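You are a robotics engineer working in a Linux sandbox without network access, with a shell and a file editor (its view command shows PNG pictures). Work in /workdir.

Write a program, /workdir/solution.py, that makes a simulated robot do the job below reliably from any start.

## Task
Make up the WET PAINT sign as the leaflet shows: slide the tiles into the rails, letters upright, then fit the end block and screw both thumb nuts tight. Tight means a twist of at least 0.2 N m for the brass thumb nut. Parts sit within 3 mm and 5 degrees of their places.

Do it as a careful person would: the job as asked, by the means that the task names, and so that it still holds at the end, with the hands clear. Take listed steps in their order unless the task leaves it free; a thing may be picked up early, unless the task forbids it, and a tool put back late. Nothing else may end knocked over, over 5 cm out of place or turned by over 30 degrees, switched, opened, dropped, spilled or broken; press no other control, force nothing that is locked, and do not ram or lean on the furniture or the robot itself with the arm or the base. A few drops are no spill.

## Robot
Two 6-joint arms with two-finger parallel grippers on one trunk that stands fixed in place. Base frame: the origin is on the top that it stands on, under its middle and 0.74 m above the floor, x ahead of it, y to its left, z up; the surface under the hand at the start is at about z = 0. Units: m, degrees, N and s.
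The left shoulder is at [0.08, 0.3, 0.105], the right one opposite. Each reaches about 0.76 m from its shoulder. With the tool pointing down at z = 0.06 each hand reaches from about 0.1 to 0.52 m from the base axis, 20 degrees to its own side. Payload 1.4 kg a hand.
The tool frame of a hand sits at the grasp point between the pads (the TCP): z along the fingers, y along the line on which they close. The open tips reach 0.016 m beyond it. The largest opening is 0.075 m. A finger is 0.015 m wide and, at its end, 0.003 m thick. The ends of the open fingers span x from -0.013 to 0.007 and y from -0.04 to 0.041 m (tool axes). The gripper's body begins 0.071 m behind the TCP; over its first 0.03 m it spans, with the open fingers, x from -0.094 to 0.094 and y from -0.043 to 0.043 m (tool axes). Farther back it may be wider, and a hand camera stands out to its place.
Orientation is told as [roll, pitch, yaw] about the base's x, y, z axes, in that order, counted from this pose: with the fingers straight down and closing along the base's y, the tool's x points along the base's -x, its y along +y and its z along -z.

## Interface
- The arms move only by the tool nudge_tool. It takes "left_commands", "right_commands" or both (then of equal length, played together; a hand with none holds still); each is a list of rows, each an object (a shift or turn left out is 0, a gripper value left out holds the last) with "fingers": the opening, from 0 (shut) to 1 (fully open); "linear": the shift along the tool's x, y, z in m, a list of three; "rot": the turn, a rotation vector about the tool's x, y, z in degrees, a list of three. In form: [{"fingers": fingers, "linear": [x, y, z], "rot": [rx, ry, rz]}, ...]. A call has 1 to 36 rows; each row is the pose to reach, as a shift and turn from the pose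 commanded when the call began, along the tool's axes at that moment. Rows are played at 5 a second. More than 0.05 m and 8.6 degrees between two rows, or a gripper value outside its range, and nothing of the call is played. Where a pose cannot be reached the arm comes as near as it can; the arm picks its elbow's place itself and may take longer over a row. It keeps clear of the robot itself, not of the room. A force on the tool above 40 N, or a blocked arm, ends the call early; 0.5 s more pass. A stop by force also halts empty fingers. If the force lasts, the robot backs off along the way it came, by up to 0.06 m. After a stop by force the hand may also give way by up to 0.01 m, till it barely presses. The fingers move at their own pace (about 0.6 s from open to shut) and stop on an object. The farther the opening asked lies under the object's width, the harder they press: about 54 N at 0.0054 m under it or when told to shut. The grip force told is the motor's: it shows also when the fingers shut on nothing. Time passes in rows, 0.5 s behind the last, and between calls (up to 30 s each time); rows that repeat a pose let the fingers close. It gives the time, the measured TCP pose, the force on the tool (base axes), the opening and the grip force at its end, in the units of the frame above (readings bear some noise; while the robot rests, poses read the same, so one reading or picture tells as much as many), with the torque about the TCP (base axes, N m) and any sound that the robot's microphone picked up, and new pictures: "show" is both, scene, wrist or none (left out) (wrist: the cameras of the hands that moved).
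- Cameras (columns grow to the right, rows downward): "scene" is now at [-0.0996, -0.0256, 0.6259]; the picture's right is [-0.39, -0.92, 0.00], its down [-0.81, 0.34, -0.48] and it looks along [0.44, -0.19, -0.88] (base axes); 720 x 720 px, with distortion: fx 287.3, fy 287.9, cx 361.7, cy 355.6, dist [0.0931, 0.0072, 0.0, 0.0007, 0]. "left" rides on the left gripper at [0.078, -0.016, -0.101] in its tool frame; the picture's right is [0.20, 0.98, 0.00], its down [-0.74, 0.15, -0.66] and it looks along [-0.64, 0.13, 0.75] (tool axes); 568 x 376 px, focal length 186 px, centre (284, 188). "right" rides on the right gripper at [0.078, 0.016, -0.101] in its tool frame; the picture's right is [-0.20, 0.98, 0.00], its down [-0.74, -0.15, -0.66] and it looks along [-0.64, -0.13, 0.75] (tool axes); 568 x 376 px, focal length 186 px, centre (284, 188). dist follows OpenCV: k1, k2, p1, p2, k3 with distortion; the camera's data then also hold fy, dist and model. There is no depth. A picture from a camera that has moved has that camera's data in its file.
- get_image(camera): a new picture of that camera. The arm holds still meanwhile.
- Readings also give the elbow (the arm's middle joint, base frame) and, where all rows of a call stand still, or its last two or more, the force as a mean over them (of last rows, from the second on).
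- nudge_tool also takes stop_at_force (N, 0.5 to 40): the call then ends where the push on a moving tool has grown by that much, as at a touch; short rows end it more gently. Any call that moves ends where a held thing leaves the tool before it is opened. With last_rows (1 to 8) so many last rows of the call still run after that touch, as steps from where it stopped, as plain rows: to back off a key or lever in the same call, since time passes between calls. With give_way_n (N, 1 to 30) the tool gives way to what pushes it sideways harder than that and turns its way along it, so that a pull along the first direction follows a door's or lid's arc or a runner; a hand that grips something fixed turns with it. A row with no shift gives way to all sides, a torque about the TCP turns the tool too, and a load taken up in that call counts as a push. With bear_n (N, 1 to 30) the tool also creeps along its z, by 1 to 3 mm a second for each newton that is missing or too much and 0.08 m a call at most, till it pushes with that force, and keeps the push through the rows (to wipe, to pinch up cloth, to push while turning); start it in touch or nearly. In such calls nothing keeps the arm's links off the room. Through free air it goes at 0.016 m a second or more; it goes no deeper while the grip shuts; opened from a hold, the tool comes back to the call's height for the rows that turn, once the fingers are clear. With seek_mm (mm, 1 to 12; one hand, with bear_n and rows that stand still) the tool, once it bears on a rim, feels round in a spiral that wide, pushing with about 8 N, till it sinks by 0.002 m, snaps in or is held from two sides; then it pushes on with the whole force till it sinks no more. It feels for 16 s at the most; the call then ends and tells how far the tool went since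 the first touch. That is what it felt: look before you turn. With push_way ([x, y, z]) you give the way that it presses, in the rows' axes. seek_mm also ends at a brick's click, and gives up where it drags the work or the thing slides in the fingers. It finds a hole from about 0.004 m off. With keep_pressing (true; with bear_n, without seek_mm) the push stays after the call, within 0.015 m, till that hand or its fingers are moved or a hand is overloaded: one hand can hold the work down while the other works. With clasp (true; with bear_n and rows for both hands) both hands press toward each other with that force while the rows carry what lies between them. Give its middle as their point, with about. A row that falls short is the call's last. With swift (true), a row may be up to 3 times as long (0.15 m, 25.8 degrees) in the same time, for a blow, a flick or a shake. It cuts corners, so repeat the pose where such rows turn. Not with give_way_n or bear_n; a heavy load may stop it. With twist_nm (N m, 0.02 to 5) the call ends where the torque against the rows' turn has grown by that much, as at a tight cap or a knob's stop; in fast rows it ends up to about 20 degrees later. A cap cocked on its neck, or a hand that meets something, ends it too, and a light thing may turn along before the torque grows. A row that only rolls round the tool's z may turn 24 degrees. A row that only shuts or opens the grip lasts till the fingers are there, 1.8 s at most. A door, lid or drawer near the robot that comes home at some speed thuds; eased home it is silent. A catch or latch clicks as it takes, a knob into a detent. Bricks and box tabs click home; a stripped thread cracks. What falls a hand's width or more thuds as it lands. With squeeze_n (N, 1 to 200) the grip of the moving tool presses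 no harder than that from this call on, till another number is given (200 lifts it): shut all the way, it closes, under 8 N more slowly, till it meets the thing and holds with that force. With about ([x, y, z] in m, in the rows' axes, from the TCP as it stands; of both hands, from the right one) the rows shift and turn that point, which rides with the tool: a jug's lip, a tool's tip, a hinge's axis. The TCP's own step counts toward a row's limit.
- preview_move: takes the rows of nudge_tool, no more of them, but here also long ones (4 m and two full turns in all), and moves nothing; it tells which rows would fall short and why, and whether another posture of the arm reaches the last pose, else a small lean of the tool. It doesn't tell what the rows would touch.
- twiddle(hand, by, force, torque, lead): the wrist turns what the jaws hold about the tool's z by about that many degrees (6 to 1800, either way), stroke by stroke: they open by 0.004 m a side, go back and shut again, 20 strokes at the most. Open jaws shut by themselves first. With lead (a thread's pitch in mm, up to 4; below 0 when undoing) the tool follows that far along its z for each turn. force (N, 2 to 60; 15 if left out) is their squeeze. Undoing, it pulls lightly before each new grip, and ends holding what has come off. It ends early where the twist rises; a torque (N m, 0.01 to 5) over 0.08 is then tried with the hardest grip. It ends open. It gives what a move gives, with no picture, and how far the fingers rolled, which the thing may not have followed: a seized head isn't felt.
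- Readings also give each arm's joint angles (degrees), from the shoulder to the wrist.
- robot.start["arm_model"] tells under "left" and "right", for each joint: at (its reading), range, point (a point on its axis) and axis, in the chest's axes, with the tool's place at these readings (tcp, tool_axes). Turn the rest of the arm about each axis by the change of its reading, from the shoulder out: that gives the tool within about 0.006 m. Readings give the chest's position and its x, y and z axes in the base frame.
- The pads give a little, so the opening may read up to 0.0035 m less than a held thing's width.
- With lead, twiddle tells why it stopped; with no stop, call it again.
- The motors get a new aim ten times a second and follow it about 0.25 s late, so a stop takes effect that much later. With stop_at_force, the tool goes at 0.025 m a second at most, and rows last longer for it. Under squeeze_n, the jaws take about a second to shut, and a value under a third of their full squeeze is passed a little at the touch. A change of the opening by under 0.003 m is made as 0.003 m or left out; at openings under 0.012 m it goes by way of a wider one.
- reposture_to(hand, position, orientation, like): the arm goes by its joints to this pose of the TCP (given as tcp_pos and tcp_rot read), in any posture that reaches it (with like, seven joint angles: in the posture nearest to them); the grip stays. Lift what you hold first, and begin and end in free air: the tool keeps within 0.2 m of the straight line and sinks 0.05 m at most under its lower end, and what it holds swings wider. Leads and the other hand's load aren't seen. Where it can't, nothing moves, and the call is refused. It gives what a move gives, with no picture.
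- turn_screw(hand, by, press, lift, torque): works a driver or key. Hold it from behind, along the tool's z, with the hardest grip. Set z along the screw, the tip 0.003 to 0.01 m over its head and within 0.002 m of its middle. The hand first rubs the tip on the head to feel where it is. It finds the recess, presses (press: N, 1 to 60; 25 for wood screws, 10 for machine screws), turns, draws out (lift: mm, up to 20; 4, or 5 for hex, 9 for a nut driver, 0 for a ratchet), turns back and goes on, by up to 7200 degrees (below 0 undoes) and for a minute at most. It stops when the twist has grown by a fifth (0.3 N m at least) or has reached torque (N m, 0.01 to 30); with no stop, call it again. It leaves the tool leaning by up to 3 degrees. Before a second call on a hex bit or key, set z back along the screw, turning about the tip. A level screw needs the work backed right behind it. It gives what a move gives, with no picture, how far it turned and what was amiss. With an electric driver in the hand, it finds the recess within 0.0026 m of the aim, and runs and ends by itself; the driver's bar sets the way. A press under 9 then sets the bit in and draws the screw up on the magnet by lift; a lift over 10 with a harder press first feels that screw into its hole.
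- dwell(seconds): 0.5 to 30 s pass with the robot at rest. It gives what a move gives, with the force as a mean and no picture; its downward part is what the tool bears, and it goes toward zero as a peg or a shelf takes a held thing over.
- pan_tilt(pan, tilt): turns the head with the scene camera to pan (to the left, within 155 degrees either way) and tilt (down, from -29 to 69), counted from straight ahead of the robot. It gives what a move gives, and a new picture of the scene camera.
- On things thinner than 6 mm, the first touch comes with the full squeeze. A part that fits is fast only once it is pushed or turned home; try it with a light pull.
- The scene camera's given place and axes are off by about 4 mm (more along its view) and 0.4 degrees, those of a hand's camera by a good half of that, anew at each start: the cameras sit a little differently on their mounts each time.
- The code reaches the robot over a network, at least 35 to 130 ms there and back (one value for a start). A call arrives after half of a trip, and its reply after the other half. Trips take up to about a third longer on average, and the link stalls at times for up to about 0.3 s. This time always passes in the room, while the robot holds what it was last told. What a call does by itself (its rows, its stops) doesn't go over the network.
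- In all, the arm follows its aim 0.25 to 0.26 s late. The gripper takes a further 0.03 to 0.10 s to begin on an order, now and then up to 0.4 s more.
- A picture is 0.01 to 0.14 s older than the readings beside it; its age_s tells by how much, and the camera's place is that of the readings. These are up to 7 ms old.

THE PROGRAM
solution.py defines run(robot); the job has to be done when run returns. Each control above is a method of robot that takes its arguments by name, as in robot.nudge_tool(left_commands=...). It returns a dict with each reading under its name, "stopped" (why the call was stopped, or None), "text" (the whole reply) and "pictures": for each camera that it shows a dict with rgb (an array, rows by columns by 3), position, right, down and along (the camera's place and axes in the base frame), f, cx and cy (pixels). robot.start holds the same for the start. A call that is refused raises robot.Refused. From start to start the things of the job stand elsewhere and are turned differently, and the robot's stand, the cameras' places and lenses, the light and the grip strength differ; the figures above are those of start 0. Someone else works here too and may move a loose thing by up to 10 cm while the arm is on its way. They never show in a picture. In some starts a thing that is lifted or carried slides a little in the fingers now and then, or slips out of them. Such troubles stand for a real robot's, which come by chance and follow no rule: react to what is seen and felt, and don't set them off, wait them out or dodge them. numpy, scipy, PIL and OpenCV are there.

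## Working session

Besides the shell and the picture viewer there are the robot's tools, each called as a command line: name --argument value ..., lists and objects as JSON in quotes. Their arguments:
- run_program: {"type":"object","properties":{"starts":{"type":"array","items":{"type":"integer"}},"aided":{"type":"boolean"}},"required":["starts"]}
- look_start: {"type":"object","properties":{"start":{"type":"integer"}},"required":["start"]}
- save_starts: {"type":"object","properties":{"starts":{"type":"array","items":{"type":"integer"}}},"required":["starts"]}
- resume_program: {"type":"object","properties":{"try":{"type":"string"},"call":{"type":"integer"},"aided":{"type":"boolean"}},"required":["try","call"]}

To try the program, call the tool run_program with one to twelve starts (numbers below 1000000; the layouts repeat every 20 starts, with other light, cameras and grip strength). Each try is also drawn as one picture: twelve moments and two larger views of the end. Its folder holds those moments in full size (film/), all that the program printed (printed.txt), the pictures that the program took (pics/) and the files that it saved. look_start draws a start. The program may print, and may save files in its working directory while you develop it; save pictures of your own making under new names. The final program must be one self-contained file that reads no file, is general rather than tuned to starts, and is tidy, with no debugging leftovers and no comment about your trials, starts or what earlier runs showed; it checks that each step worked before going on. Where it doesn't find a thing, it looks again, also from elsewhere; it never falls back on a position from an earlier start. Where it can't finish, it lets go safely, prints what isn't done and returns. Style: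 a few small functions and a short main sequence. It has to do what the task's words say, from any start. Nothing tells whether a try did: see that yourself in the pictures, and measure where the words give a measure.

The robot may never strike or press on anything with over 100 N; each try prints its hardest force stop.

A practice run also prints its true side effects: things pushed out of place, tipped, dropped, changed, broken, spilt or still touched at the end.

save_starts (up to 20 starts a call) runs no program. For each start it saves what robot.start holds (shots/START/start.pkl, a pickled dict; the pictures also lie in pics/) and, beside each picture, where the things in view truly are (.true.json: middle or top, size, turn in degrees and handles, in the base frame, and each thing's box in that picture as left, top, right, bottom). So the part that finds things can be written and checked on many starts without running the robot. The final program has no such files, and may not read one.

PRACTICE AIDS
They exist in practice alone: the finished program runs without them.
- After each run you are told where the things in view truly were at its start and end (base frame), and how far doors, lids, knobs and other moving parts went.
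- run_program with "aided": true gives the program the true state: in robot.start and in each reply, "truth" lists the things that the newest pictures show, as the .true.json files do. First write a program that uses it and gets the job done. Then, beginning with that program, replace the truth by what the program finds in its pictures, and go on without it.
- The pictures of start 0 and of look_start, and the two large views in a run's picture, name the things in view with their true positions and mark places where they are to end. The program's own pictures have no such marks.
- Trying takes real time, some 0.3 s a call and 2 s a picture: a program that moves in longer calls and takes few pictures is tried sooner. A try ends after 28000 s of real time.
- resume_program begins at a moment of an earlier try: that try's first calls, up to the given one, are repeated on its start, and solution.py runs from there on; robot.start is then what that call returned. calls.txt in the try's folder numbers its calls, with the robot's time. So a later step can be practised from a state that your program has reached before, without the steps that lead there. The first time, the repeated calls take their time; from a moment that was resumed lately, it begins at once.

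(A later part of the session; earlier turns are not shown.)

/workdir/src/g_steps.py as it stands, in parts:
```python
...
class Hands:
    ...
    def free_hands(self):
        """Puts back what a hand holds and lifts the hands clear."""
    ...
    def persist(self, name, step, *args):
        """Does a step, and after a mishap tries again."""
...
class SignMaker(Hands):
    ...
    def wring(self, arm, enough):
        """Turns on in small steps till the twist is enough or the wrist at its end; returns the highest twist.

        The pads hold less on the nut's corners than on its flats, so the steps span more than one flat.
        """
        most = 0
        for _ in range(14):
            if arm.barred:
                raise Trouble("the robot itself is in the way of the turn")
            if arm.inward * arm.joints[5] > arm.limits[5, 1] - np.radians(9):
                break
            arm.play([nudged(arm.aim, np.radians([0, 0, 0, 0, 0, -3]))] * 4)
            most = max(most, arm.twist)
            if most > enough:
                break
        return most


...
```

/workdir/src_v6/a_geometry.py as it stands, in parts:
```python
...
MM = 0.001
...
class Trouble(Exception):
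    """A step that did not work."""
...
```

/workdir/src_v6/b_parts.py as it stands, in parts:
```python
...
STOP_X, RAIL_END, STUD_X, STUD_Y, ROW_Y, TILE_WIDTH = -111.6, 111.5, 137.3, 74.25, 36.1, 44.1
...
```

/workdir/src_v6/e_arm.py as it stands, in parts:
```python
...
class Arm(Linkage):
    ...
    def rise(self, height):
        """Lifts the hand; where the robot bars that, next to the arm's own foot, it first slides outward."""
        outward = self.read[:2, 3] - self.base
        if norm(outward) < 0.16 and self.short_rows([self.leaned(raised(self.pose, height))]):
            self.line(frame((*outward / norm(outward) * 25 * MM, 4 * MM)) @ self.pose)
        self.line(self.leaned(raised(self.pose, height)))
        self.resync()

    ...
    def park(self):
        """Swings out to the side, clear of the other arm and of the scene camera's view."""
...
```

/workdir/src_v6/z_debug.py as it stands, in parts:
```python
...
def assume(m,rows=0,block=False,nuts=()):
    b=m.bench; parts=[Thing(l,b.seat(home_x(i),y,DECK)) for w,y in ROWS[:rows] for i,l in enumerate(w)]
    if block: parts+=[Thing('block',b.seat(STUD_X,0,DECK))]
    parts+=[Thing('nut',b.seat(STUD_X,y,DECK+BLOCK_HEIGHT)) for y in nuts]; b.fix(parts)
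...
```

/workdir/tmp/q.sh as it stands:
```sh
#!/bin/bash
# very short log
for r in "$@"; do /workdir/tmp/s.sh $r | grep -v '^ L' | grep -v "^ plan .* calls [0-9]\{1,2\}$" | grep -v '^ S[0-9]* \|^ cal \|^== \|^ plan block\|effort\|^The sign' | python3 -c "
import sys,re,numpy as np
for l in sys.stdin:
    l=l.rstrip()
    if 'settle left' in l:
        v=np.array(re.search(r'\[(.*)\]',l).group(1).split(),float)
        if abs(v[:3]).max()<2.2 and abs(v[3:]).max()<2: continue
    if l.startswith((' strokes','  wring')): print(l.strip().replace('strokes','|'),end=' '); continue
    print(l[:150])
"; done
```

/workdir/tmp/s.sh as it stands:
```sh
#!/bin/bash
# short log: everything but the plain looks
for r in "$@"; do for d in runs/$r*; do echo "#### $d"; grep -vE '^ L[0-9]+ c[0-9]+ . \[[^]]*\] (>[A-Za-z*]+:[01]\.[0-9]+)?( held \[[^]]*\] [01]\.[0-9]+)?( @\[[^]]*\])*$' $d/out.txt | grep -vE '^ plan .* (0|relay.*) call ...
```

```bash
cd /workdir && python3 - <<'E'
p='src/g_steps.py'; s=open(p).read()
a="        The pads hold less on the nut's corners than on its flats, so the steps span more than one flat.\n"
assert a in s
s=s.replace(a,"        The pads may slip a little and then take hold again, so a falling twist does not end it.\n")
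open(p,'w').write(s)
E
cat > src/z_t.py <<'E'
def _run(robot):
    m=SignMaker(robot); assume(m,2,True,())
    for a in m.arms: a.rise(20*MM)
    m.persist('cal',m.calibrate)
    tn=SignMaker.turn_nut; n=[0]
    def t(self,arm,nut,way):
        r=tn(self,arm,nut,way); n[0]+=1
        if n[0] in (3,7): raise Trouble('injected')
        return r
    SignMaker.turn_nut=t
    try:
        for y in (STUD_Y,-STUD_Y): m.persist('nut',m.fit_nut,y)
    except Trouble: print('not done')
    m.free_hands()
    for a in m.arms: a.park()
E
./mk.sh z_debug.py z_t.py && python3 dev/t_find.py | tail -3; ./mk.sh z_debug.py z_t.py
```

```text
1645 solution.py
start29 16 15 board:5/0 tray:7/0 tray:705/-4 *:2/-1 A:2/0 T:2/0 W:2/-2 T:8/0 N:8/0 *:8/0 P:9/0 E:9/0 I:9/0 nut:4/0 nut:3/0 block:3/0 (7.4s)
start36 16 15 board:10/0 tray:741/7 tray:13/0 A:10/0 *:9/0 W:9/0 T:9/0 *:11/0 N:11/0 T:9/0 I:12/0 E:11/0 P:9/0 nut:7/0 nut:9/0 block:9/0 (7.2s)
start37 16 15 board:4/0 tray:4/0 tray:716/1 *:3/0 A:5/0 T:3/0 W:5/-1 T:6/0 N:7/0 *:7/0 P:7/0 E:8/0 I:8/0 nut:2/0 nut:3/0 block:4/0 (7.8s)
1645 solution.py
```

resume_program --try "039_start153" --call 541

```text
start 153: the program ran to its end; ended at 1730 s after 354 calls; force stops 0; side effects: none; picture: runs/040_start153/film.png
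truly, at the start (base frame, m): railed sign board middle [0.352, -0.094, 0.019], turned -88.0 degrees; diamond tile middle [0.452, 0.188, 0.011], turned -92.0 degrees; letter w tile middle [0.449, -0.359, 0.011], turned -98.0 degrees; letter e tile middle [0.369, 0.281, 0.011], turned -92.0 degrees; letter t tile middle [0.28, 0.194, 0.011], turned -92.0 degrees; diamond tile middle [0.353, -0.421, 0.011], turned -98.0 degrees; letter p tile middle [0.283, 0.284, 0.011], turned -92.0 degrees; letter a tile middle [0.439, -0.433, 0.011], turned -98.0 degrees; letter i tile middle [0.455, 0.278, 0.011], turned -92.0 degrees; letter n tile middle [0.366, 0.191, 0.011], turned -92.0 degrees; letter t tile middle [0.364, -0.347, 0.011], turned -98.0 degrees; end block middle [0.372, -0.502, 0.01], turned -98.0 degrees; brass thumb nut middle [0.191, -0.237, 0.007], turned 44.0 degrees; brass thumb nut middle [0.264, -0.411, 0.011], turned 82.0 degrees; tile tray middle [0.368, 0.236, 0.007], turned -92.0 degrees; end block tray middle [0.353, -0.424, 0.007], turned -98.0 degrees
truly, at the end (base frame, m): railed sign board middle [0.353, -0.094, 0.019], turned -88.0 degrees; diamond tile middle [0.392, -0.179, 0.021], turned -88.0 degrees; letter w tile middle [0.387, -0.047, 0.021], turned -88.0 degrees; letter e tile middle [0.388, -0.091, 0.021], turned -88.0 degrees; letter t tile middle [0.321, -0.182, 0.021], turned -88.0 degrees; diamond tile middle [0.385, -0.004, 0.021], turned -88.0 degrees; letter p tile middle [0.313, -0.006, 0.021], turned -88.0 degrees; letter a tile middle [0.315, -0.05, 0.021], turned -88.0 degrees; letter i tile middle [0.317, -0.094, 0.021], turned -88.0 degrees; letter n tile middle [0.319, -0.138, 0.021], turned -88.0 degrees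; letter t tile middle [0.39, -0.135, 0.021], turned -88.0 degrees; end block middle [0.359, -0.231, 0.02], turned -87.0 degrees; brass thumb nut middle [0.432, -0.227, 0.033], turned -70.0 degrees; brass thumb nut middle [0.285, -0.233, 0.033], turned 140.0 degrees; orange t-shirt middle [0.297, -0.74, 0.035], its own corners (two of the hem, then the upper outer ends) [[0.216, -0.735, 0.002], [0.292, -0.717, 0.001], [0.313, -0.838, 0.001], [0.236, -0.667, 0.003]], the middle of its top edge [0.389, -0.793, 0.002], 17% lying open; end block tray middle [0.353, -0.424, 0.007], turned -98.0 degrees
```

```bash
cd /workdir && tmp/s.sh 040_start153 | grep -v '^ L' | cut -c1-170
```

```text
#### runs/040_start153
== cal t=868 call [4]
 S1 board[350, -93, 0]:0.95 tray:0.78 tray:0.74 nut[188, -234, 0]:0.93 nut[260, -408, 4]:0.70
 cal left [ 0.1  1.2 -0.   1.1  0.6  1. ] [ 4.6  4.3  4.   0.4 -0.6 -0. ] lens [ 1.  -3.2 -3.8  0.2 -0.  -0.2] 0.93
 cal right [-0.1  0.  -0.2 -2.2 -0.2  3.4] [-12.9  -1.8   1.8  -0.4  -0.   -0. ] lens [-0.1  1.1 -2.3 -0.   0.   0.2] 0.76
== nut t=954 call [30]
 plan nut [ 189. -235.   -0.] right turn -120 lean 0 op 42 6 calls 4
 strokes right lean 0 [195.  -3.]
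nut: injected
 S17 board[350, -92, 0]:0.94 nut[429, -226, 32]:0.64 tray:0.75 tray:0.62 nut[261, -408, 4]:0.70
 strokes right lean 0 [195.  -3.]
nut: injected
 S22 board[349, -93, 0]:0.93 nut[429, -230, 30]:0.38 tray:0.80 tray:0.68 nut[259, -408, 4]:0.77
 strokes right lean 0 [195.  -3.]
  wring 0.42/0.08
  wring 0.42/0.08
== nut t=1368 call [200]
   settle left [ 0.9  0.3  0.7 -0.  -0.2  0.1] 5
 strokes right lean 0 [195.  -3.]
  wring 0.43/0.09
  wring 0.47/0.09
END t=1730 calls 354 real 772
```

```bash
cd /workdir && rm -rf src_v7 && cp -r src src_v7 && ./mk.sh z_debug.py
```

```text
1630 solution.py
```

run_program --starts '[313,305,310,315,319,301,312,309]'

```text
start 313: the program ran to its end; ended at 1575 s after 833 calls; force stops 0; side effects: none; picture: runs/041_start313/film.png
truly, at the start (base frame, m): railed sign board middle [0.352, -0.094, 0.019], turned -88.0 degrees; diamond tile middle [0.452, 0.188, 0.011], turned -92.0 degrees; letter w tile middle [0.449, -0.359, 0.011], turned -98.0 degrees; letter e tile middle [0.369, 0.281, 0.011], turned -92.0 degrees; letter t tile middle [0.28, 0.194, 0.011], turned -92.0 degrees; diamond tile middle [0.353, -0.421, 0.011], turned -98.0 degrees; letter p tile middle [0.283, 0.284, 0.011], turned -92.0 degrees; letter a tile middle [0.439, -0.433, 0.011], turned -98.0 degrees; letter i tile middle [0.455, 0.278, 0.011], turned -92.0 degrees; letter n tile middle [0.366, 0.191, 0.011], turned -92.0 degrees; letter t tile middle [0.364, -0.347, 0.011], turned -98.0 degrees; end block middle [0.372, -0.502, 0.01], turned -98.0 degrees; brass thumb nut middle [0.191, -0.237, 0.007], turned 44.0 degrees; brass thumb nut middle [0.264, -0.411, 0.011], turned 82.0 degrees; tile tray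 middle [0.368, 0.236, 0.007], turned -92.0 degrees; end block tray middle [0.353, -0.424, 0.007], turned -98.0 degrees
truly, at the end (base frame, m): railed sign board middle [0.353, -0.094, 0.019], turned -88.0 degrees; diamond tile middle [0.392, -0.179, 0.021], turned -88.0 degrees; letter w tile middle [0.386, -0.048, 0.021], turned -88.0 degrees; letter e tile middle [0.388, -0.092, 0.021], turned -88.0 degrees; letter t tile middle [0.32, -0.182, 0.021], turned -88.0 degrees; diamond tile middle [0.385, -0.004, 0.021], turned -88.0 degrees; letter p tile middle [0.313, -0.006, 0.021], turned -88.0 degrees; letter a tile middle [0.315, -0.05, 0.021], turned -88.0 degrees; letter i tile middle [0.317, -0.094, 0.021], turned -88.0 degrees; letter n tile middle [0.318, -0.138, 0.021], turned -88.0 degrees; letter t tile middle [0.39, -0.135, 0.021], turned -88.0 degrees; end block middle [0.359, -0.231, 0.02], turned -88.0 degrees; brass thumb nut middle [0.432, -0.227, 0.033], turned -136.0 degrees; brass thumb nut middle [0.284, -0.233, 0.033], turned 141.0 degrees; orange t-shirt middle [0.297, -0.74, 0.035], its own corners (two of the hem, then the upper outer ends) [[0.216, -0.735, 0.002], [0.292, -0.717, 0.001], [0.313, -0.838, 0.001], [0.236, -0.667, 0.003]], the middle of its top edge [0.389, -0.793, 0.002], 17% lying open; end block tray middle [0.353, -0.424, 0.007], turned -98.0 degrees

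start 305: the program ran to its end; ended at 1514 s after 822 calls; force stops 0; side effects: none; picture: runs/041_start305/film.png
truly, at the start (base frame, m): railed sign board middle [0.32, -0.156, 0.019], turned -94.0 degrees; diamond tile middle [0.423, 0.16, 0.011], turned -88.0 degrees; letter w tile middle [0.469, -0.461, 0.011], turned -87.0 degrees; letter e tile middle [0.334, 0.247, 0.011], turned -88.0 degrees; letter t tile middle [0.251, 0.153, 0.011], turned -88.0 degrees; diamond tile middle [0.387, -0.54, 0.011], turned -87.0 degrees; letter p tile middle [0.248, 0.243, 0.011], turned -88.0 degrees; letter a tile middle [0.473, -0.535, 0.011], turned -87.0 degrees; letter i tile middle [0.419, 0.25, 0.011], turned -88.0 degrees; letter n tile middle [0.337, 0.157, 0.011], turned -88.0 degrees; letter t tile middle [0.383, -0.465, 0.011], turned -87.0 degrees; end block middle [0.42, -0.615, 0.01], turned -87.0 degrees; brass thumb nut middle [0.302, -0.492, 0.011], turned 51.0 degrees; brass thumb nut middle [0.307, -0.357, 0.007], turned -93.0 degrees; tile tray middle [0.335, 0.202, 0.007], turned -88.0 degrees; end block tray middle [0.387, -0.543, 0.007], turned -87.0 degrees
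truly, at the end (base frame, m): railed sign board middle [0.321, -0.156, 0.019], turned -94.0 degrees; diamond tile middle [0.352, -0.246, 0.021], turned -94.0 degrees; letter w tile middle [0.36, -0.114, 0.021], turned -94.0 degrees; letter e tile middle [0.357, -0.158, 0.021], turned -94.0 degrees; letter t tile middle [0.28, -0.241, 0.021], turned -94.0 degrees; diamond tile middle [0.362, -0.07, 0.021], turned -94.0 degrees; letter p tile middle [0.291, -0.065, 0.021], turned -94.0 degrees; letter a tile middle [0.288, -0.109, 0.021], turned -94.0 degrees; letter i tile middle [0.285, -0.153, 0.021], turned -94.0 degrees; letter n tile middle [0.283, -0.197, 0.021], turned -94.0 degrees; letter t tile middle [0.354, -0.202, 0.021], turned -94.0 degrees; end block middle [0.313, -0.293, 0.02], turned -93.0 degrees; brass thumb nut middle [0.238, -0.288, 0.033], turned 107.0 degrees; brass thumb nut middle [0.386, -0.297, 0.033], turned -36.0 degrees; orange t-shirt middle [0.297, -0.79, 0.035], its own corners (two of the hem, then the upper outer ends) [[0.216, -0.785, 0.002], [0.292, -0.767, 0.001], [0.313, -0.888, 0.001], [0.236, -0.717, 0.003]], the middle of its top edge [0.389, -0.843, 0.002], 17% lying open; end block tray middle [0.387, -0.543, 0.007], turned -87.0 degrees

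start 310: the program ran to its end; ended at 2224 s after 1211 calls; force stops 0; side effects: none; picture: runs/041_start310/film.png
truly, at the start (base frame, m): railed sign board middle [0.261, 0.027, 0.019], turned -21.0 degrees; diamond tile middle [0.424, 0.315, 0.011], turned -87.0 degrees; letter w tile middle [0.429, -0.275, 0.011], turned -90.0 degrees; letter e tile middle [0.333, 0.4, 0.011], turned -87.0 degrees; letter t tile middle [0.252, 0.305, 0.011], turned -87.0 degrees; diamond tile middle [0.343, -0.35, 0.011], turned -90.0 degrees; letter p tile middle [0.247, 0.395, 0.011], turned -87.0 degrees; letter a tile middle [0.429, -0.35, 0.011], turned -90.0 degrees; letter i tile middle [0.419, 0.405, 0.011], turned -87.0 degrees; letter n tile middle [0.338, 0.31, 0.011], turned -87.0 degrees; letter t tile middle [0.343, -0.275, 0.011], turned -90.0 degrees; end block middle [0.372, -0.427, 0.01], turned -90.0 degrees; brass thumb nut middle [0.152, -0.161, 0.007], turned -83.0 degrees; brass thumb nut middle [0.189, -0.243, 0.007], turned 166.0 degrees; tile tray middle [0.335, 0.355, 0.007], turned -87.0 degrees; end block tray middle [0.343, -0.353, 0.007], turned -90.0 degrees
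truly, at the end (base frame, m): railed sign board middle [0.262, 0.028, 0.019], turned -21.0 degrees; diamond tile middle [0.356, 0.031, 0.021], turned -21.0 degrees; letter w tile middle [0.232, 0.078, 0.021], turned -21.0 degrees; letter e tile middle [0.273, 0.062, 0.021], turned -21.0 degrees; letter t tile middle [0.331, -0.036, 0.021], turned -20.0 degrees; diamond tile middle [0.191, 0.093, 0.021], turned -21.0 degrees; letter p tile middle [0.166, 0.026, 0.021], turned -20.0 degrees; letter a tile middle [0.207, 0.01, 0.021], turned -20.0 degrees; letter i tile middle [0.248, -0.005, 0.021], turned -20.0 degrees; letter n tile middle [0.29, -0.021, 0.021], turned -20.0 degrees; letter t tile middle [0.314, 0.046, 0.021], turned -21.0 degrees; end block middle [0.39, -0.02, 0.02], turned -20.0 degrees; brass thumb nut middle [0.415, 0.05, 0.033], turned -126.0 degrees; brass thumb nut middle [0.363, -0.089, 0.033], turned 140.0 degrees; orange t-shirt middle [0.297, -0.64, 0.035], its own corners (two of the hem, then the upper outer ends) [[0.216, -0.635, 0.002], [0.292, -0.617, 0.001], [0.313, -0.738, 0.001], [0.236, -0.567, 0.003]], the middle of its top edge [0.389, -0.693, 0.002], 17% lying open; tile tray middle [0.335, 0.355, 0.007], turned -87.0 degrees

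start 315: the program ran to its end; ended at 1621 s after 833 calls; force stops 0; side effects: none; picture: runs/041_start315/film.png
truly, at the start (base frame, m): railed sign board middle [0.361, -0.089, 0.019], turned -93.0 degrees; diamond tile middle [0.398, 0.186, 0.011], turned -101.0 degrees; letter w tile middle [0.472, -0.393, 0.011], turned -85.0 degrees; letter e tile middle [0.331, 0.291, 0.011], turned -101.0 degrees; letter t tile middle [0.229, 0.22, 0.011], turned -101.0 degrees; diamond tile middle [0.393, -0.475, 0.011], turned -85.0 degrees; letter p tile middle [0.247, 0.308, 0.011], turned -101.0 degrees; letter a tile middle [0.479, -0.468, 0.011], turned -85.0 degrees; letter i tile middle [0.416, 0.274, 0.011], turned -101.0 degrees; letter n tile middle [0.313, 0.203, 0.011], turned -101.0 degrees; letter t tile middle [0.386, -0.4, 0.011], turned -85.0 degrees; end block middle [0.429, -0.549, 0.01], turned -85.0 degrees; brass thumb nut middle [0.159, -0.239, 0.007], turned 120.0 degrees; brass thumb nut middle [0.16, -0.378, 0.007], turned 90.0 degrees; tile tray middle [0.322, 0.247, 0.007], turned -101.0 degrees; end block tray middle [0.393, -0.478, 0.007], turned -85.0 degrees
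truly, at the end (base frame, m): railed sign board middle [0.361, -0.089, 0.019], turned -93.0 degrees; diamond tile middle [0.392, -0.178, 0.021], turned -94.0 degrees; letter w tile middle [0.399, -0.046, 0.021], turned -94.0 degrees; letter e tile middle [0.397, -0.09, 0.021], turned -94.0 degrees; letter t tile middle [0.321, -0.174, 0.021], turned -93.0 degrees; diamond tile middle [0.402, -0.002, 0.021], turned -94.0 degrees; letter p tile middle [0.33, 0.002, 0.021], turned -93.0 degrees; letter a tile middle [0.328, -0.042, 0.021], turned -93.0 degrees; letter i tile middle [0.326, -0.086, 0.021], turned -93.0 degrees; letter n tile middle [0.323, -0.13, 0.021], turned -93.0 degrees; letter t tile middle [0.394, -0.134, 0.021], turned -94.0 degrees; end block middle [0.354, -0.226, 0.02], turned -93.0 degrees; brass thumb nut middle [0.427, -0.23, 0.033], turned 173.0 degrees; brass thumb nut middle [0.279, -0.221, 0.033], turned 129.0 degrees; orange t-shirt middle [0.297, -0.74, 0.035], its own corners (two of the hem, then the upper outer ends) [[0.216, -0.735, 0.002], [0.292, -0.717, 0.001], [0.313, -0.838, 0.001], [0.236, -0.667, 0.003]], the middle of its top edge [0.389, -0.793, 0.002], 17% lying open; end block tray middle [0.393, -0.478, 0.007], turned -85.0 degrees

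start 319: the program ran to its end; ended at 1581 s after 775 calls; force stops 0; side effects: none; picture: runs/041_start319/film.png
truly, at the start (base frame, m): railed sign board middle [0.263, -0.023, 0.019], turned -27.0 degrees; diamond tile middle [0.437, 0.287, 0.011], turned -101.0 degrees; letter w tile middle [0.439, -0.3, 0.011], turned -90.0 degrees; letter e tile middle [0.371, 0.393, 0.011], turned -101.0 degrees; letter t tile middle [0.268, 0.322, 0.011], turned -101.0 degrees; diamond tile middle [0.352, -0.374, 0.011], turned -90.0 degrees; letter p tile middle [0.286, 0.41, 0.011], turned -101.0 degrees; letter a tile middle [0.438, -0.375, 0.011], turned -90.0 degrees; letter i tile middle [0.455, 0.376, 0.011], turned -101.0 degrees; letter n tile middle [0.353, 0.305, 0.011], turned -101.0 degrees; letter t tile middle [0.353, -0.299, 0.011], turned -90.0 degrees; end block middle [0.381, -0.451, 0.01], turned -90.0 degrees; brass thumb nut middle [0.247, -0.224, 0.007], turned 31.0 degrees; brass thumb nut middle [0.247, -0.317, 0.011], turned 1.0 degrees; tile tray middle [0.362, 0.349, 0.007], turned -101.0 degrees; end block tray middle [0.352, -0.377, 0.007], turned -90.0 degrees
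truly, at the end (base frame, m): railed sign board middle [0.262, -0.022, 0.019], turned -27.0 degrees; diamond tile middle [0.357, -0.03, 0.021], turned -26.0 degrees; letter w tile middle [0.239, 0.029, 0.021], turned -26.0 degrees; letter e tile middle [0.278, 0.01, 0.021], turned -26.0 degrees; letter t tile middle [0.325, -0.093, 0.021], turned -27.0 degrees; diamond tile middle [0.199, 0.049, 0.021], turned -26.0 degrees; letter p tile middle [0.167, -0.015, 0.021], turned -26.0 degrees; letter a tile middle [0.206, -0.034, 0.021], turned -27.0 degrees; letter i tile middle [0.246, -0.054, 0.021], turned -27.0 degrees; letter n tile middle [0.285, -0.074, 0.021], turned -27.0 degrees; letter t tile middle [0.317, -0.01, 0.021], turned -26.0 degrees; end block middle [0.385, -0.083, 0.02], turned -27.0 degrees; brass thumb nut middle [0.418, -0.017, 0.033], turned -55.0 degrees; brass thumb nut middle [0.352, -0.15, 0.033], turned 123.0 degrees; orange t-shirt middle [0.297, -0.64, 0.035], its own corners (two of the hem, then the upper outer ends) [[0.216, -0.635, 0.002], [0.292, -0.617, 0.001], [0.313, -0.738, 0.001], [0.236, -0.567, 0.003]], the middle of its top edge [0.389, -0.693, 0.002], 17% lying open; end block tray middle [0.352, -0.377, 0.007], turned -90.0 degrees

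start 301: the program ran to its end; ended at 2022 s after 1042 calls; force stops 0; side effects: none; picture: runs/041_start301/film.png
truly, at the start (base frame, m): railed sign board middle [0.308, -0.21, 0.019], turned 116.0 degrees; diamond tile middle [0.452, 0.074, 0.011], turned -91.0 degrees; letter w tile middle [0.451, -0.458, 0.011], turned -90.0 degrees; letter e tile middle [0.368, 0.166, 0.011], turned -91.0 degrees; letter t tile middle [0.28, 0.077, 0.011], turned -91.0 degrees; diamond tile middle [0.365, -0.534, 0.011], turned -90.0 degrees; letter p tile middle [0.282, 0.167, 0.011], turned -91.0 degrees; letter a tile middle [0.451, -0.533, 0.011], turned -90.0 degrees; letter i tile middle [0.454, 0.164, 0.011], turned -91.0 degrees; letter n tile middle [0.366, 0.076, 0.011], turned -91.0 degrees; letter t tile middle [0.365, -0.459, 0.011], turned -90.0 degrees; end block middle [0.395, -0.611, 0.01], turned -90.0 degrees; brass thumb nut middle [0.299, -0.514, 0.011], turned -6.0 degrees; brass thumb nut middle [0.123, -0.431, 0.007], turned 46.0 degrees; end block tray middle [0.365, -0.537, 0.007], turned -90.0 degrees; tile tray middle [0.367, 0.121, 0.007], turned -91.0 degrees
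truly, at the end (base frame, m): railed sign board middle [0.311, -0.214, 0.019], turned 117.0 degrees; diamond tile middle [0.318, -0.308, 0.021], turned 116.0 degrees; letter w tile middle [0.299, -0.269, 0.021], turned 116.0 degrees; letter e tile middle [0.279, -0.229, 0.021], turned 116.0 degrees; letter t tile middle [0.259, -0.19, 0.021], turned 116.0 degrees; diamond tile middle [0.24, -0.15, 0.021], turned 117.0 degrees; letter p tile middle [0.383, -0.277, 0.021], turned 117.0 degrees; letter a tile middle [0.363, -0.237, 0.021], turned 116.0 degrees; letter i tile middle [0.344, -0.198, 0.021], turned 116.0 degrees; letter n tile middle [0.324, -0.158, 0.021], turned 116.0 degrees; letter t tile middle [0.304, -0.119, 0.021], turned 117.0 degrees; end block middle [0.25, -0.091, 0.02], turned -63.0 degrees; brass thumb nut middle [0.184, -0.125, 0.033], turned -110.0 degrees; brass thumb nut middle [0.317, -0.058, 0.033], turned -102.0 degrees; end block tray middle [0.365, -0.537, 0.007], turned -90.0 degrees; orange t-shirt middle [0.297, -0.84, 0.035], its own corners (two of the hem, then the upper outer ends) [[0.216, -0.835, 0.002], [0.292, -0.817, 0.001], [0.313, -0.938, 0.001], [0.236, -0.767, 0.003]], the middle of its top edge [0.389, -0.893, 0.002], 17% lying open

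start 312: the program ran to its end; ended at 1499 s after 806 calls; force stops 0; side effects: none; picture: runs/041_start312/film.png
truly, at the start (base frame, m): railed sign board middle [0.357, -0.235, 0.019], turned -114.0 degrees; diamond tile middle [0.447, 0.086, 0.011], turned -96.0 degrees; letter w tile middle [0.442, -0.481, 0.011], turned -91.0 degrees; letter e tile middle [0.371, 0.185, 0.011], turned -96.0 degrees; letter t tile middle [0.276, 0.105, 0.011], turned -96.0 degrees; diamond tile middle [0.355, -0.555, 0.011], turned -91.0 degrees; letter p tile middle [0.286, 0.195, 0.011], turned -96.0 degrees; letter a tile middle [0.441, -0.556, 0.011], turned -91.0 degrees; letter i tile middle [0.457, 0.175, 0.011], turned -96.0 degrees; letter n tile middle [0.361, 0.096, 0.011], turned -96.0 degrees; letter t tile middle [0.356, -0.48, 0.011], turned -91.0 degrees; end block middle [0.384, -0.632, 0.01], turned -91.0 degrees; brass thumb nut middle [0.289, -0.488, 0.011], turned 160.0 degrees; brass thumb nut middle [0.107, -0.448, 0.007], turned 60.0 degrees; end block tray middle [0.355, -0.558, 0.007], turned -91.0 degrees; tile tray middle [0.366, 0.14, 0.007], turned -96.0 degrees
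truly, at the end (base frame, m): railed sign board middle [0.358, -0.236, 0.019], turned -114.0 degrees; diamond tile middle [0.355, -0.33, 0.021], turned -114.0 degrees; letter w tile middle [0.409, -0.21, 0.021], turned -114.0 degrees; letter e tile middle [0.391, -0.25, 0.021], turned -114.0 degrees; letter t tile middle [0.29, -0.301, 0.021], turned -114.0 degrees; diamond tile middle [0.427, -0.17, 0.021], turned -114.0 degrees; letter p tile middle [0.361, -0.14, 0.021], turned -114.0 degrees; letter a tile middle [0.343, -0.18, 0.021], turned -114.0 degrees; letter i tile middle [0.325, -0.22, 0.021], turned -114.0 degrees; letter n tile middle [0.307, -0.261, 0.021], turned -114.0 degrees; letter t tile middle [0.373, -0.29, 0.021], turned -114.0 degrees; end block middle [0.302, -0.361, 0.02], turned -114.0 degrees; brass thumb nut middle [0.37, -0.391, 0.033], turned -172.0 degrees; brass thumb nut middle [0.235, -0.33, 0.033], turned 78.0 degrees; end block tray middle [0.355, -0.558, 0.007], turned -91.0 degrees; orange t-shirt middle [0.297, -0.84, 0.035], its own corners (two of the hem, then the upper outer ends) [[0.216, -0.835, 0.002], [0.292, -0.817, 0.001], [0.313, -0.938, 0.001], [0.236, -0.767, 0.003]], the middle of its top edge [0.389, -0.893, 0.002], 17% lying open

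start 309: the program ran to its end; ended at 1870 s after 1020 calls; force stops 0; side effects: none; picture: runs/041_start309/film.png
truly, at the start (base frame, m): railed sign board middle [0.279, 0.121, 0.019], turned -5.0 degrees; diamond tile middle [0.437, 0.405, 0.011], turned -81.0 degrees; letter w tile middle [0.465, -0.187, 0.011], turned -85.0 degrees; letter e tile middle [0.338, 0.481, 0.011], turned -81.0 degrees; letter t tile middle [0.267, 0.379, 0.011], turned -81.0 degrees; diamond tile middle [0.386, -0.269, 0.011], turned -85.0 degrees; letter p tile middle [0.253, 0.467, 0.011], turned -81.0 degrees; letter a tile middle [0.471, -0.262, 0.011], turned -85.0 degrees; letter i tile middle [0.423, 0.494, 0.011], turned -81.0 degrees; letter n tile middle [0.352, 0.392, 0.011], turned -81.0 degrees; letter t tile middle [0.38, -0.194, 0.011], turned -85.0 degrees; end block middle [0.421, -0.343, 0.01], turned -85.0 degrees; brass thumb nut middle [0.267, -0.191, 0.011], turned -125.0 degrees; brass thumb nut middle [0.12, -0.132, 0.007], turned -35.0 degrees; end block tray middle [0.386, -0.272, 0.007], turned -85.0 degrees; tile tray middle [0.345, 0.436, 0.007], turned -81.0 degrees
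truly, at the end (base frame, m): railed sign board middle [0.278, 0.123, 0.019], turned -4.0 degrees; diamond tile middle [0.192, 0.165, 0.021], turned -4.0 degrees; letter w tile middle [0.236, 0.162, 0.021], turned -4.0 degrees; letter e tile middle [0.28, 0.159, 0.021], turned -4.0 degrees; letter t tile middle [0.324, 0.155, 0.021], turned -4.0 degrees; diamond tile middle [0.368, 0.152, 0.021], turned -4.0 degrees; letter p tile middle [0.187, 0.093, 0.021], turned -4.0 degrees; letter a tile middle [0.231, 0.09, 0.021], turned -4.0 degrees; letter i tile middle [0.275, 0.086, 0.021], turned -4.0 degrees; letter n tile middle [0.318, 0.083, 0.021], turned -4.0 degrees; letter t tile middle [0.362, 0.08, 0.021], turned -4.0 degrees; end block middle [0.415, 0.112, 0.02], turned -4.0 degrees; brass thumb nut middle [0.42, 0.187, 0.033], turned 20.0 degrees; brass thumb nut middle [0.409, 0.039, 0.033], turned -16.0 degrees; orange t-shirt middle [0.297, -0.54, 0.035], its own corners (two of the hem, then the upper outer ends) [[0.216, -0.535, 0.002], [0.292, -0.517, 0.001], [0.313, -0.638, 0.001], [0.236, -0.467, 0.003]], the middle of its top edge [0.389, -0.593, 0.002], 17% lying open; tile tray middle [0.345, 0.436, 0.007], turned -81.0 degrees
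```

```bash
cd /workdir && for r in 041_start313 041_start305 041_start310 041_start315 041_start319 041_start301 041_start312 041_start309; do tmp/q.sh $r; grep -c "The sign is made up" runs/$r/out.txt; done; cat runs/041_start310/printed.txt | tail -5; ls runs/041_start310
```

```text
#### runs/041_start313
| right lean 0 [195.  -3.] wring 0.43/0.08 wring 0.46/0.08 | right lean 0 [195.  -3.] wring 0.46/0.09 wring 0.45/0.09 END t=1575 calls 833 real 1487
1
#### runs/041_start305
| right lean 0 [195.  -3.] wring 0.45/0.07 wring 0.45/0.07 | right lean 0 [180. -18.] wring 0.48/0.07 wring 0.41/0.07 END t=1514 calls 822 real 1401
1
#### runs/041_start310
tile 2 of *WET*: the board is not where it was
tile 2 of *WET*: the board is not where it was
tile 2 of *WET*: the board is not where it was
tile 2 of *WET*: the board is not where it was
tile 4 of *WET*: the board is not where it was
tile 4 of *WET*: the board is not where it was
tile 4 of *WET*: the board is not where it was
tile 4 of *WET*: the board is not where it was
tile 4 of *WET*: the board is not where it was
   settle left [-2.7  0.4 -2.2  0.3  0.4 -0.1] 2
   settle left [ 0.4 -0.4 -3.7  0.1  0.2  0. ] 5
   settle left [-0.4  0.  -4.3 -0.1  0.3  0. ] 5
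   settle left [ 0.3 -0.3 -3.9  0.2 -0.  -0.1] 5
| left lean 8 [  75. -123.] wring 0.42/0.08 wring 0.42/0.08    settle left [-0.4 -0.8 -3.8 -0.   0.  -0. ] 5
| right lean 0 [150. -48.] wring 0.45/0.08 wring 0.45/0.08 END t=2224 calls 1211 real 1841
1
#### runs/041_start315
   settle left [-0.4 -0.2 -4.6 -0.   0.1 -0. ] 5
| right lean 0 [195.  -3.] wring 0.47/0.07 wring 0.44/0.07 | right lean 0 [195.  -3.] wring 0.47/0.08 wring 0.44/0.08 END t=1621 calls 833 real 1481
1
#### runs/041_start319
| right lean 8 [120. -40.] wring 0.46/0.09 wring 0.49/0.09 | right lean 0 [150. -48.] wring 0.41/0.07 wring 0.50/0.07 END t=1581 calls 775 real 1455
1
#### runs/041_start301
   settle left [-0.1  0.9 -2.6  0.1  0.2  0. ] 4
| right lean 0 [  30. -168.] wring 0.42/0.09    !! call 645 ['stopped in row 3 (right hand): the held thing left the tool; the commanded pose is now the measured one']
a thumb nut: stopped in row 3 (right hand): the held thing left the tool; the commanded pose is now the measured one
| right lean 0 [  60. -138.]    !! call 674 ['stopped in row 4 (right hand): the held thing left the tool; the commanded pose is now the measured one']
a thumb nut: stopped in row 4 (right hand): the held thing left the tool; the commanded pose is now the measured one
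| right lean 8 [  30. -168.]    !! call 703 ['stopped in row 4 (right hand): the held thing left the tool; the commanded pose is now the measured one']
a thumb nut: stopped in row 4 (right hand): the held thing left the tool; the commanded pose is now the measured one
| right lean 0 [  30. -168.]    !! call 730 ['stopped in row 3 (right hand): the held thing left the tool; the commanded pose is now the measured one']
a thumb nut: stopped in row 3 (right hand): the held thing left the tool; the commanded pose is now the measured one
| right lean 0 [   0. -160.]    !! call 776 ['stopped in row 3 (right hand): the held thing left the tool; the commanded pose is now the measured one']
a thumb nut: stopped in row 3 (right hand): the held thing left the tool; the commanded pose is now the measured one
| right lean 0 [  60. -138.] wring 0.39/0.12    !! call 824 ['stopped in row 4 (right hand): the held thing left the tool; the commanded pose is now the measured one']
a thumb nut: stopped in row 4 (right hand): the held thing left the tool; the commanded pose is now the measured one
| right lean 8 [   0. -160.] wring 0.55/0.12 wring 0.47/0.12    settle left [-0.5  0.2 -6.1  0.4 -0.1 -0.1] 5
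| right lean 0 [  30. -168.] wring 0.42/0.07 wring 0.31/0.07 wring 0.40/0.07 END t=2022 calls 1042 real 1663
1
#### runs/041_start312
| right lean 0 [195.  -3.] wring 0.42/0.08 wring 0.42/0.08 | right lean 0 [195.  -3.] wring 0.44/0.09 wring 0.46/0.09 END t=1498 calls 806 real 1407
1
#### runs/041_start309
tile 2 of *WET*: the W is not where it was
   settle left [-0.2 -0.1 -2.2 -0.  -0.1  0. ] 5
   settle left [-0.2 -0.3 -4.7 -0.1  0.2 -0. ] 5
   settle left [-0.1  0.4 -5.7 -0.1 -0.   0.2] 5
   settle left [ 0.2  0.2 -4.2  0.1  0.2 -0. ] 5
| left lean 0 [  75. -123.] wring 0.45/0.10 wring 0.46/0.10 | left lean 0 [  75. -123.] wring 0.55/0.10 wring 0.55/0.10 END t=1870 calls 1020 real 1605
1
calls.pkl
calls.txt
film
film.png
o001.jpg
o002.jpg
o003.jpg
o004.jpg
o005.jpg
o006.jpg
o007.jpg
o008.jpg
o009.jpg
o010.jpg
o011.jpg
o012.jpg
o013.jpg
o014.jpg
o015.jpg
o016.jpg
o017.jpg
o018.jpg
o019.jpg
o020.jpg
o021.jpg
o022.jpg
o023.jpg
o024.jpg
o025.jpg
o026.jpg
o027.jpg
o028.jpg
o029.jpg
o030.jpg
o031.jpg
o032.jpg
o033.jpg
o034.jpg
o035.jpg
o036.jpg
o037.jpg
o038.jpg
o039.jpg
o040.jpg
o041.jpg
o042.jpg
o043.jpg
o044.jpg
o045.jpg
o046.jpg
o047.jpg
o048.jpg
o049.jpg
o050.jpg
o051.jpg
o052.jpg
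o053.jpg
o054.jpg
o055.jpg
o056.jpg
o057.jpg
o058.jpg
o059.jpg
o060.jpg
o061.jpg
o062.jpg
o063.jpg
o064.jpg
o065.jpg
o066.jpg
o067.jpg
o068.jpg
o069.jpg
o070.jpg
o071.jpg
o072.jpg
o073.jpg
o074.jpg
o075.jpg
o076.jpg
o077.jpg
o078.jpg
o079.jpg
o080.jpg
o081.jpg
o082.jpg
o083.jpg
o084.jpg
o085.jpg
o086.jpg
o087.jpg
o088.jpg
o089.jpg
o090.jpg
o091.jpg
o092.jpg
o093.jpg
o094.jpg
o095.jpg
o096.jpg
o097.jpg
o098.jpg
o099.jpg
o100.jpg
o101.jpg
o102.jpg
o103.jpg
o104.jpg
o105.jpg
o106.jpg
o107.jpg
o108.jpg
o109.jpg
o110.jpg
o111.jpg
o112.jpg
o113.jpg
o114.jpg
o115.jpg
o116.jpg
o117.jpg
o118.jpg
o119.jpg
o120.jpg
o121.jpg
o122.jpg
o123.jpg
o124.jpg
o125.jpg
o126.jpg
o127.jpg
o128.jpg
o129.jpg
o130.jpg
o131.jpg
o132.jpg
o133.jpg
o134.jpg
o135.jpg
o136.jpg
o137.jpg
o138.jpg
o139.jpg
o140.jpg
o141.jpg
o142.jpg
o143.jpg
o144.jpg
o145.jpg
o146.jpg
o147.jpg
o148.jpg
o149.jpg
o150.jpg
o151.jpg
o152.jpg
o153.jpg
o154.jpg
o155.jpg
o156.jpg
o157.jpg
o158.jpg
o159.jpg
o160.jpg
o161.jpg
o162.jpg
o163.jpg
o164.jpg
o165.jpg
o166.jpg
o167.jpg
o168.jpg
o169.jpg
o170.jpg
o171.jpg
o172.jpg
o173.jpg
o174.jpg
o175.jpg
o176.jpg
o177.jpg
o178.jpg
o179.jpg
o180.jpg
o181.jpg
o182.jpg
o183.jpg
o184.jpg
o185.jpg
o186.jpg
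out.txt
pics
printed.txt
solution.py
```

```bash
cd /workdir && sed -n '1,110p' runs/041_start310/out.txt | cut -c1-170
```

```text
== finding the parts t=0 call [0]
 S1 board[264, 24, 0]:0.75 tray:0.75 tray:0.03 A:0.95 *:0.96 W:0.94 T:0.97 T:0.93 N:0.99 *:0.98 P:0.99 E:0.96 I:1.00 nut[155, -163, 0]:0.71 nut[194, -247, 0]:0.63 block[3
 L2 c9 l [ 4.7 -2.2 -0.3  1.6 -1.5 -1.5] >board:0.83 I:0.25
 L3 c11 l [ 0.3 -1.3  0.2  0.5  0.  -0.1] 
 L4 c13 l [ 0.3 -2.  -0.1 -0.7  0.  -0.1] 
 L5 c19 r [ 0.  -9.9  1.6  0.1  2.3 -0.3] >board:0.98 A:0.34 W:0.16 P:0.38
 L6 c21 r [ 1.1  0.1 -1.8 -0.5  0.4  0.3] 
 L7 c23 r [ 0.4  1.6  1.6 -0.  -0.2  0.1] 
 cal left [ 0.4  0.3 -0.   0.7  1.4 -1. ] [ 4.7 -5.1 -0.9  0.1 -0.4 -0.1] lens [ 1.   0.6  2.   0.  -0.1 -0.4] 0.93
 cal right [-0.1 -0.3  0.3  1.9 -1.8 -0. ] [10.2 -6.8  0.5 -0.1  0.3 -0. ] lens [-2.8  1.9  1.   0.  -0.   0.2] 0.89
== tile 1 of *WET* t=86 call [27]
 plan * [ 344. -355.    4.] right turn 90 lean 8 op 60 0 calls 4
 L8 c33 r [ 0.2 -0.8  1.4  0.4 -0.1 -0. ] >*:0.99
 L9 c35 r [-0.3 -0.7  0.   0.1  0.1 -0.1] >*:1.00
 L10 c44 r [ 1.4 -2.1 -1.3 -0.2  0.1  0. ] >board:0.57 held [ 0.3 -1.3 -0.4 -0.3 -0.5  0.2] 0.97
 L11 c46 r [ 0.4 -0.7 -0.6 -0.   0.1 -0. ] >board:0.44 held [-0.6  0.3  0.1  0.4  0.5 -0.1] 0.93
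 L12 c54 r [ 0.8  0.8 -0.7  0.1  0.   0.1] board:0.55 >*:0.98 @[84.3 35.5 13.8 -0.1]
== tile 2 of *WET* t=120 call [54]
 plan W [ 430. -280.    4.] right turn 90 lean 8 op 52 0 calls 2
 L13 c58 r [ 0.  -0.2 -0.1  0.1  0.1  0.1] >W:0.99
 L14 c60 r [ 0.2 -0.1  0.7  0.1 -0.  -0.1] >W:1.00
 L15 c69 r [ 0.2  0.  -0.6  0.1  0.1 -0.1] >board:0.48 T:0.31 N:0.51 P:0.45 held [-0.6 -0.5 -0.7 -0.3 -0.7 -0.1] 0.57
   effort 1
   effort 2
 L16 c71 r FAIL[-0.1  0.   0.3 -0.1 -0.1  0. ] >board:0.39 T:0.38 P:0.45 held [-0.7  0.4  0.1  0.4  0.4 -0.1] 0.63
tile 2 of *WET*: the board is not where it was
 L17 c75 r [ 0.3 -0.   0.4  0.1  0.1  0. ]  held [ 1.3 -0.4  0.2  0.1 -0.3  0.2] 0.78
 S18 board[263, 23, 0]:0.70 *:0.98 tray:0.72 tray:0.65 A:0.76 W:0.93 T:0.94 T:0.97 N:0.97 *:0.97 P:0.93 E:0.97 I:0.97 nut[154, -164, 0]:0.71 nut[192, -247, 0]:0.63 block[
 plan W [ 431. -278.    4.] right turn 90 lean 8 op 52 0 calls 6
 L19 c94 r [-0.4  0.1  0.   0.   0.  -0.1] >W:1.00
 L20 c96 r [-0.1  1.   0.1  0.   0.1  0.1] >W:0.98
 L21 c105 r [-0.1 -0.2 -1.6 -0.1  0.  -0. ] >board:0.49 P:0.39 held [-1.2  0.4 -1.7  0.5 -0.5  0.2] 0.62
   effort 1
   effort 2
 L22 c107 r FAIL[ 0.1  0.1  1.2  0.1 -0.  -0. ] >board:0.38 *:0.42 T:0.20 P:0.11 held [ 0.4 -0.1  0.9  0.4  0.3  0.1] 0.66
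tile 2 of *WET*: the board is not where it was
 L23 c111 r [-0.   1.1  0.5  0.1  0.1  0.1]  held [ 1.  -0.   0.5 -0.4 -0.2 -0. ] 0.70
 S24 board[265, 26, 0]:0.73 *:1.00 tray:0.78 tray:0.80 A:0.96 W:0.96 T:0.93 T:0.97 N:0.95 *:0.95 P:0.99 E:0.93 I:0.98 nut[156, -162, 0]:0.70 nut[194, -246, 0]:0.67 block[
 plan W [ 435. -276.    4.] right turn 90 lean 8 op 52 0 calls 5
 L25 c129 r [ 1.  -0.5 -0.3 -0.1 -0.1 -0. ] >W:1.00 T:0.01
 L26 c131 r [ 0.  -0.2 -0.3  0.   0.1 -0. ] >W:0.99
 L27 c140 r [ 0.5  0.5 -0.7  0.  -0.  -0. ] >board:0.49 T:0.07 P:0.12 held [-0.4 -0.5 -0.3  0.  -0.7  0.3] 0.64
   effort 1
   effort 2
 L28 c142 r FAIL[-0.3 -0.2  0.6 -0.   0.   0. ] >board:0.42 *:0.21 P:0.11 held [-0.2 -0.2  0.3  0.3  0.6  0.1] 0.65
tile 2 of *WET*: the board is not where it was
 L29 c146 r [0.5 0.7 0.1 0.1 0.  0.1]  held [ 0.5 -0.3  0.1 -0.1 -0.3 -0. ] 0.70
 S30 board[264, 24, 0]:0.72 *:0.97 tray:0.68 tray:0.67 A:0.96 T:0.96 W:0.94 T:0.91 N:1.00 *:0.96 P:1.00 E:0.96 I:0.99 nut[155, -163, 0]:0.71 nut[193, -246, 0]:0.58 block[
 plan W [ 433. -274.    4.] right turn 90 lean 8 op 52 0 calls 5
 L31 c164 r [-0.1 -0.5  0.2  0.   0.  -0.1] >W:1.00
 L32 c166 r [ 0.3  0.1  0.8  0.1 -0.2  0. ] >W:0.99
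 L33 c178 r [-0.   0.1 -0.5  0.   0.1  0. ] >board:0.55 N:0.50 P:0.47 held [-1.3 -1.4 -1.4 -0.4 -0.8  0.6] 0.60
   effort 1
   effort 2
 L34 c180 r FAIL[ 0.  -0.1  0.3 -0.  -0.  -0. ] >board:0.40 *:0.25 T:0.05 P:0.13 held [ 0.   0.   0.6  0.1  0.5 -0. ] 0.63
tile 2 of *WET*: the board is not where it was
 L35 c184 r [ 0.4  1.   0.7 -0.   0.   0.1]  held [ 1.4 -0.   0.6  0.4 -0.1  0.2] 0.73
 S36 board[263, 23, 0]:0.69 *:1.00 tray:0.76 tray:0.65 A:0.91 T:0.94 W:0.86 T:0.98 N:0.99 *:0.97 P:0.97 E:0.95 I:0.96 nut[154, -164, 0]:0.71 nut[191, -247, 0]:0.68 block[
 L37 c197 l [ 3.8 -3.2  0.1  1.6 -1.1 -1.3] >board:0.86 I:0.02
 L38 c199 l [-0.7 -1.3  0.7  0.4  0.1 -0.1] 
 L39 c201 l [-0.7 -0.5 -0.8 -0.7 -0.1 -0.2] 
 L40 c206 r [ 0.  -8.2  2.9  0.7  2.2 -0.2] >board:0.97 A:0.05 N:0.45 E:0.42 I:0.55
 L41 c208 r [ 0.7 -0.2 -1.7 -0.4  0.6  0.4] 
 L42 c210 r [ 0.5 -0.2  2.1  0.1 -0.4  0.1] board:0.16 nut:0.07
 cal left [ 0.2  0.5 -0.   0.3  1.4 -1.3] [ 2.4 -6.3  0.2 -0.  -0.4 -0. ] lens [-0.2  2.2  2.9  0.  -0.2 -0.4] 0.97
 cal right [-0.2  0.2  0.2  1.5 -2.  -0.2] [ 8.4 -8.3  3.3 -0.   0.2 -0. ] lens [-2.2  3.   1.2  0.1 -0.   0.3] 0.96
 plan W [ 431. -274.    4.] right turn 90 lean 8 op 52 0 calls 6
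 L43 c221 r [-0.2 -2.1 -0.1  0.1  0.1 -0.1] >W:0.99
 L44 c223 r [ 0.4 -0.5  0.   0.1  0.   0. ] >W:0.99
 L45 c235 r [-0.2 -1.1 -2.5 -0.3  0.1  0.1] >board:0.54 T:0.46 P:0.35 held [-0.1  0.9 -0.5 -0.1 -0.3  0.5] 0.76
 L46 c237 r [ 0.5 -0.4 -0.3 -0.1  0.1 -0.1] >board:0.44 T:0.37 P:0.40 held [ 0.1 -0.6  0.5  0.1  0.4 -0.1] 0.75
 L47 c243 r [ 0.9 -0.  -0.1  0.1 -0.   0.1] board:0.51 >W:0.92 @[83.4 35.8 13.8 -0.5]
== tile 3 of *WET* t=455 call [243]
 plan E [333. 398.   4.] left turn 90 lean 0 op 60 0 calls 8
 L48 c253 l [ 0.6 -0.5  0.3 -0.3  0.2  0.1] >E:1.00
 L49 c255 l [ 0.  -1.2 -0.4 -0.2  0.  -0.1] >E:0.99
 L50 c263 l [ 1.6  0.4 -1.3  0.2  0.4  0.1] >board:0.80 held [-0.4  1.6 -0.3 -0.  -0.1 -0.1] 0.97
 L51 c265 l [ 0.3  0.7 -0.2  0.  -0.   0.1] >board:0.77 held [-0.  -0.3 -0.3 -0.1  0.2 -0.1] 0.95
 L52 c272 l [ 0.3 -0.6 -0.2 -0.1 -0.   0. ] >E:0.98 @[77.  36.2 13.7 -0. ]
== tile 4 of *WET* t=501 call [272]
 plan T [ 345. -279.    4.] right turn 90 lean 8 op 52 0 calls 8
 L53 c282 r [-0.3 -0.1  0.2  0.1  0.  -0.1] >T:0.99
 L54 c284 r [ 0.2 -0.  -0.3 -0.   0.  -0. ] >T:1.00
   effort 1
   effort 2
 L55 c292 r FAIL[-0.  0.  0.  0. -0.  0.] >board:0.26 *:0.38 W:0.29 E:0.34 P:0.46 held [-0.2  0.2 -0.5  0.3 -0.3  0.3] 0.72
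tile 4 of *WET*: the board is not where it was
 L56 c296 r [ 0.1  0.8 -0.  -0.  -0.1  0. ] board:0.50 held [ 0.5 -0.4  0.2  0.2  0.1  0. ] 0.77
 S57 board[263, 23, 0]:0.75 *:0.99 W:0.96 E:0.99 tray:0.72 tray:0.57 A:0.87 T:0.92 T:0.98 N:0.97 *:0.97 P:0.97 I:0.96 nut[154, -164, 0]:0.71 nut[192, -247, 0]:0.68 block[
 plan T [ 344. -275.    4.] right turn 90 lean 8 op 52 0 calls 6
 L58 c315 r [-0.1 -0.3 -0.  -0.   0.  -0.1] >T:0.98
 L59 c317 r [ 0.1  0.1 -0.1 -0.   0.  -0. ] >T:1.00
   effort 1
   effort 2
 L60 c326 r FAIL[-0. -0.  0.  0. -0.  0.] >board:0.21 *:0.17 W:0.00 E:0.26 T:0.03 P:0.15 held [ 0.9  0.2  4.   0.2 -0.   0.3] 0.74
tile 4 of *WET*: the board is not where it was
 L61 c330 r [-0.2  0.6 -0.1 -0.   0.   0.1]  held [ 0.4 -0.6  0.3  0.2  0.1  0.3] 0.82
 S62 board[265, 26, 0]:0.70 *:0.89 W:0.92 E:0.99 tray:0.78 tray:0.76 A:0.96 T:0.98 T:0.94 N:0.96 *:0.97 P:0.99 I:0.97 nut[156, -162, 0]:0.70 nut[194, -245, 0]:0.68 block[
 plan T [ 348. -272.    4.] right turn 90 lean 8 op 52 0 calls 5
 L63 c348 r [ 1.4  0.3  0.2 -0.  -0.1 -0.1] board:0.54 >T:0.97
 L64 c350 r [-0.3  0.2 -0.2  0.   0.   0.1] >T:0.99
 L65 c359 r [ 0.3 -0.1 -0.6 -0.3 -0.1  0. ] >board:0.34 T:0.33 N:0.28 P:0.49 held [-0.6  0.3  0.2  0.6 -0.3  0.4] 0.84
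   effort 1
   effort 2
 L66 c361 r FAIL[-0.1  0.2  0.5  0.2  0.1 -0. ] >board:0.24 E:0.01 T:0.02 P:0.12 held [ 0.  -0.   0.3  0.3  0.2 -0. ] 0.82
tile 4 of *WET*: the board is not where it was
 L67 c365 r [ 0.2  1.1  0.4 -0.  -0.   0.1]  held [ 0.5 -0.3 -0.4 -0.2 -0.2  0. ] 0.82
 S68 board[264, 24, 0]:0.73 *:0.33 W:0.91 E:0.97 tray:0.80 tray:0.71 A:0.96 T:0.97 T:0.94 N:0.99 *:0.99 P:0.99 I:0.99 nut[155, -163, 0]:0.71 nut[193, -246, 0]:0.67 block[
 plan T [ 347. -272.    4.] right turn 90 lean 8 op 52 0 calls 5
 L69 c383 r [ 0.1 -0.7 -0.5  0.   0.1 -0.1] >T:0.99
```

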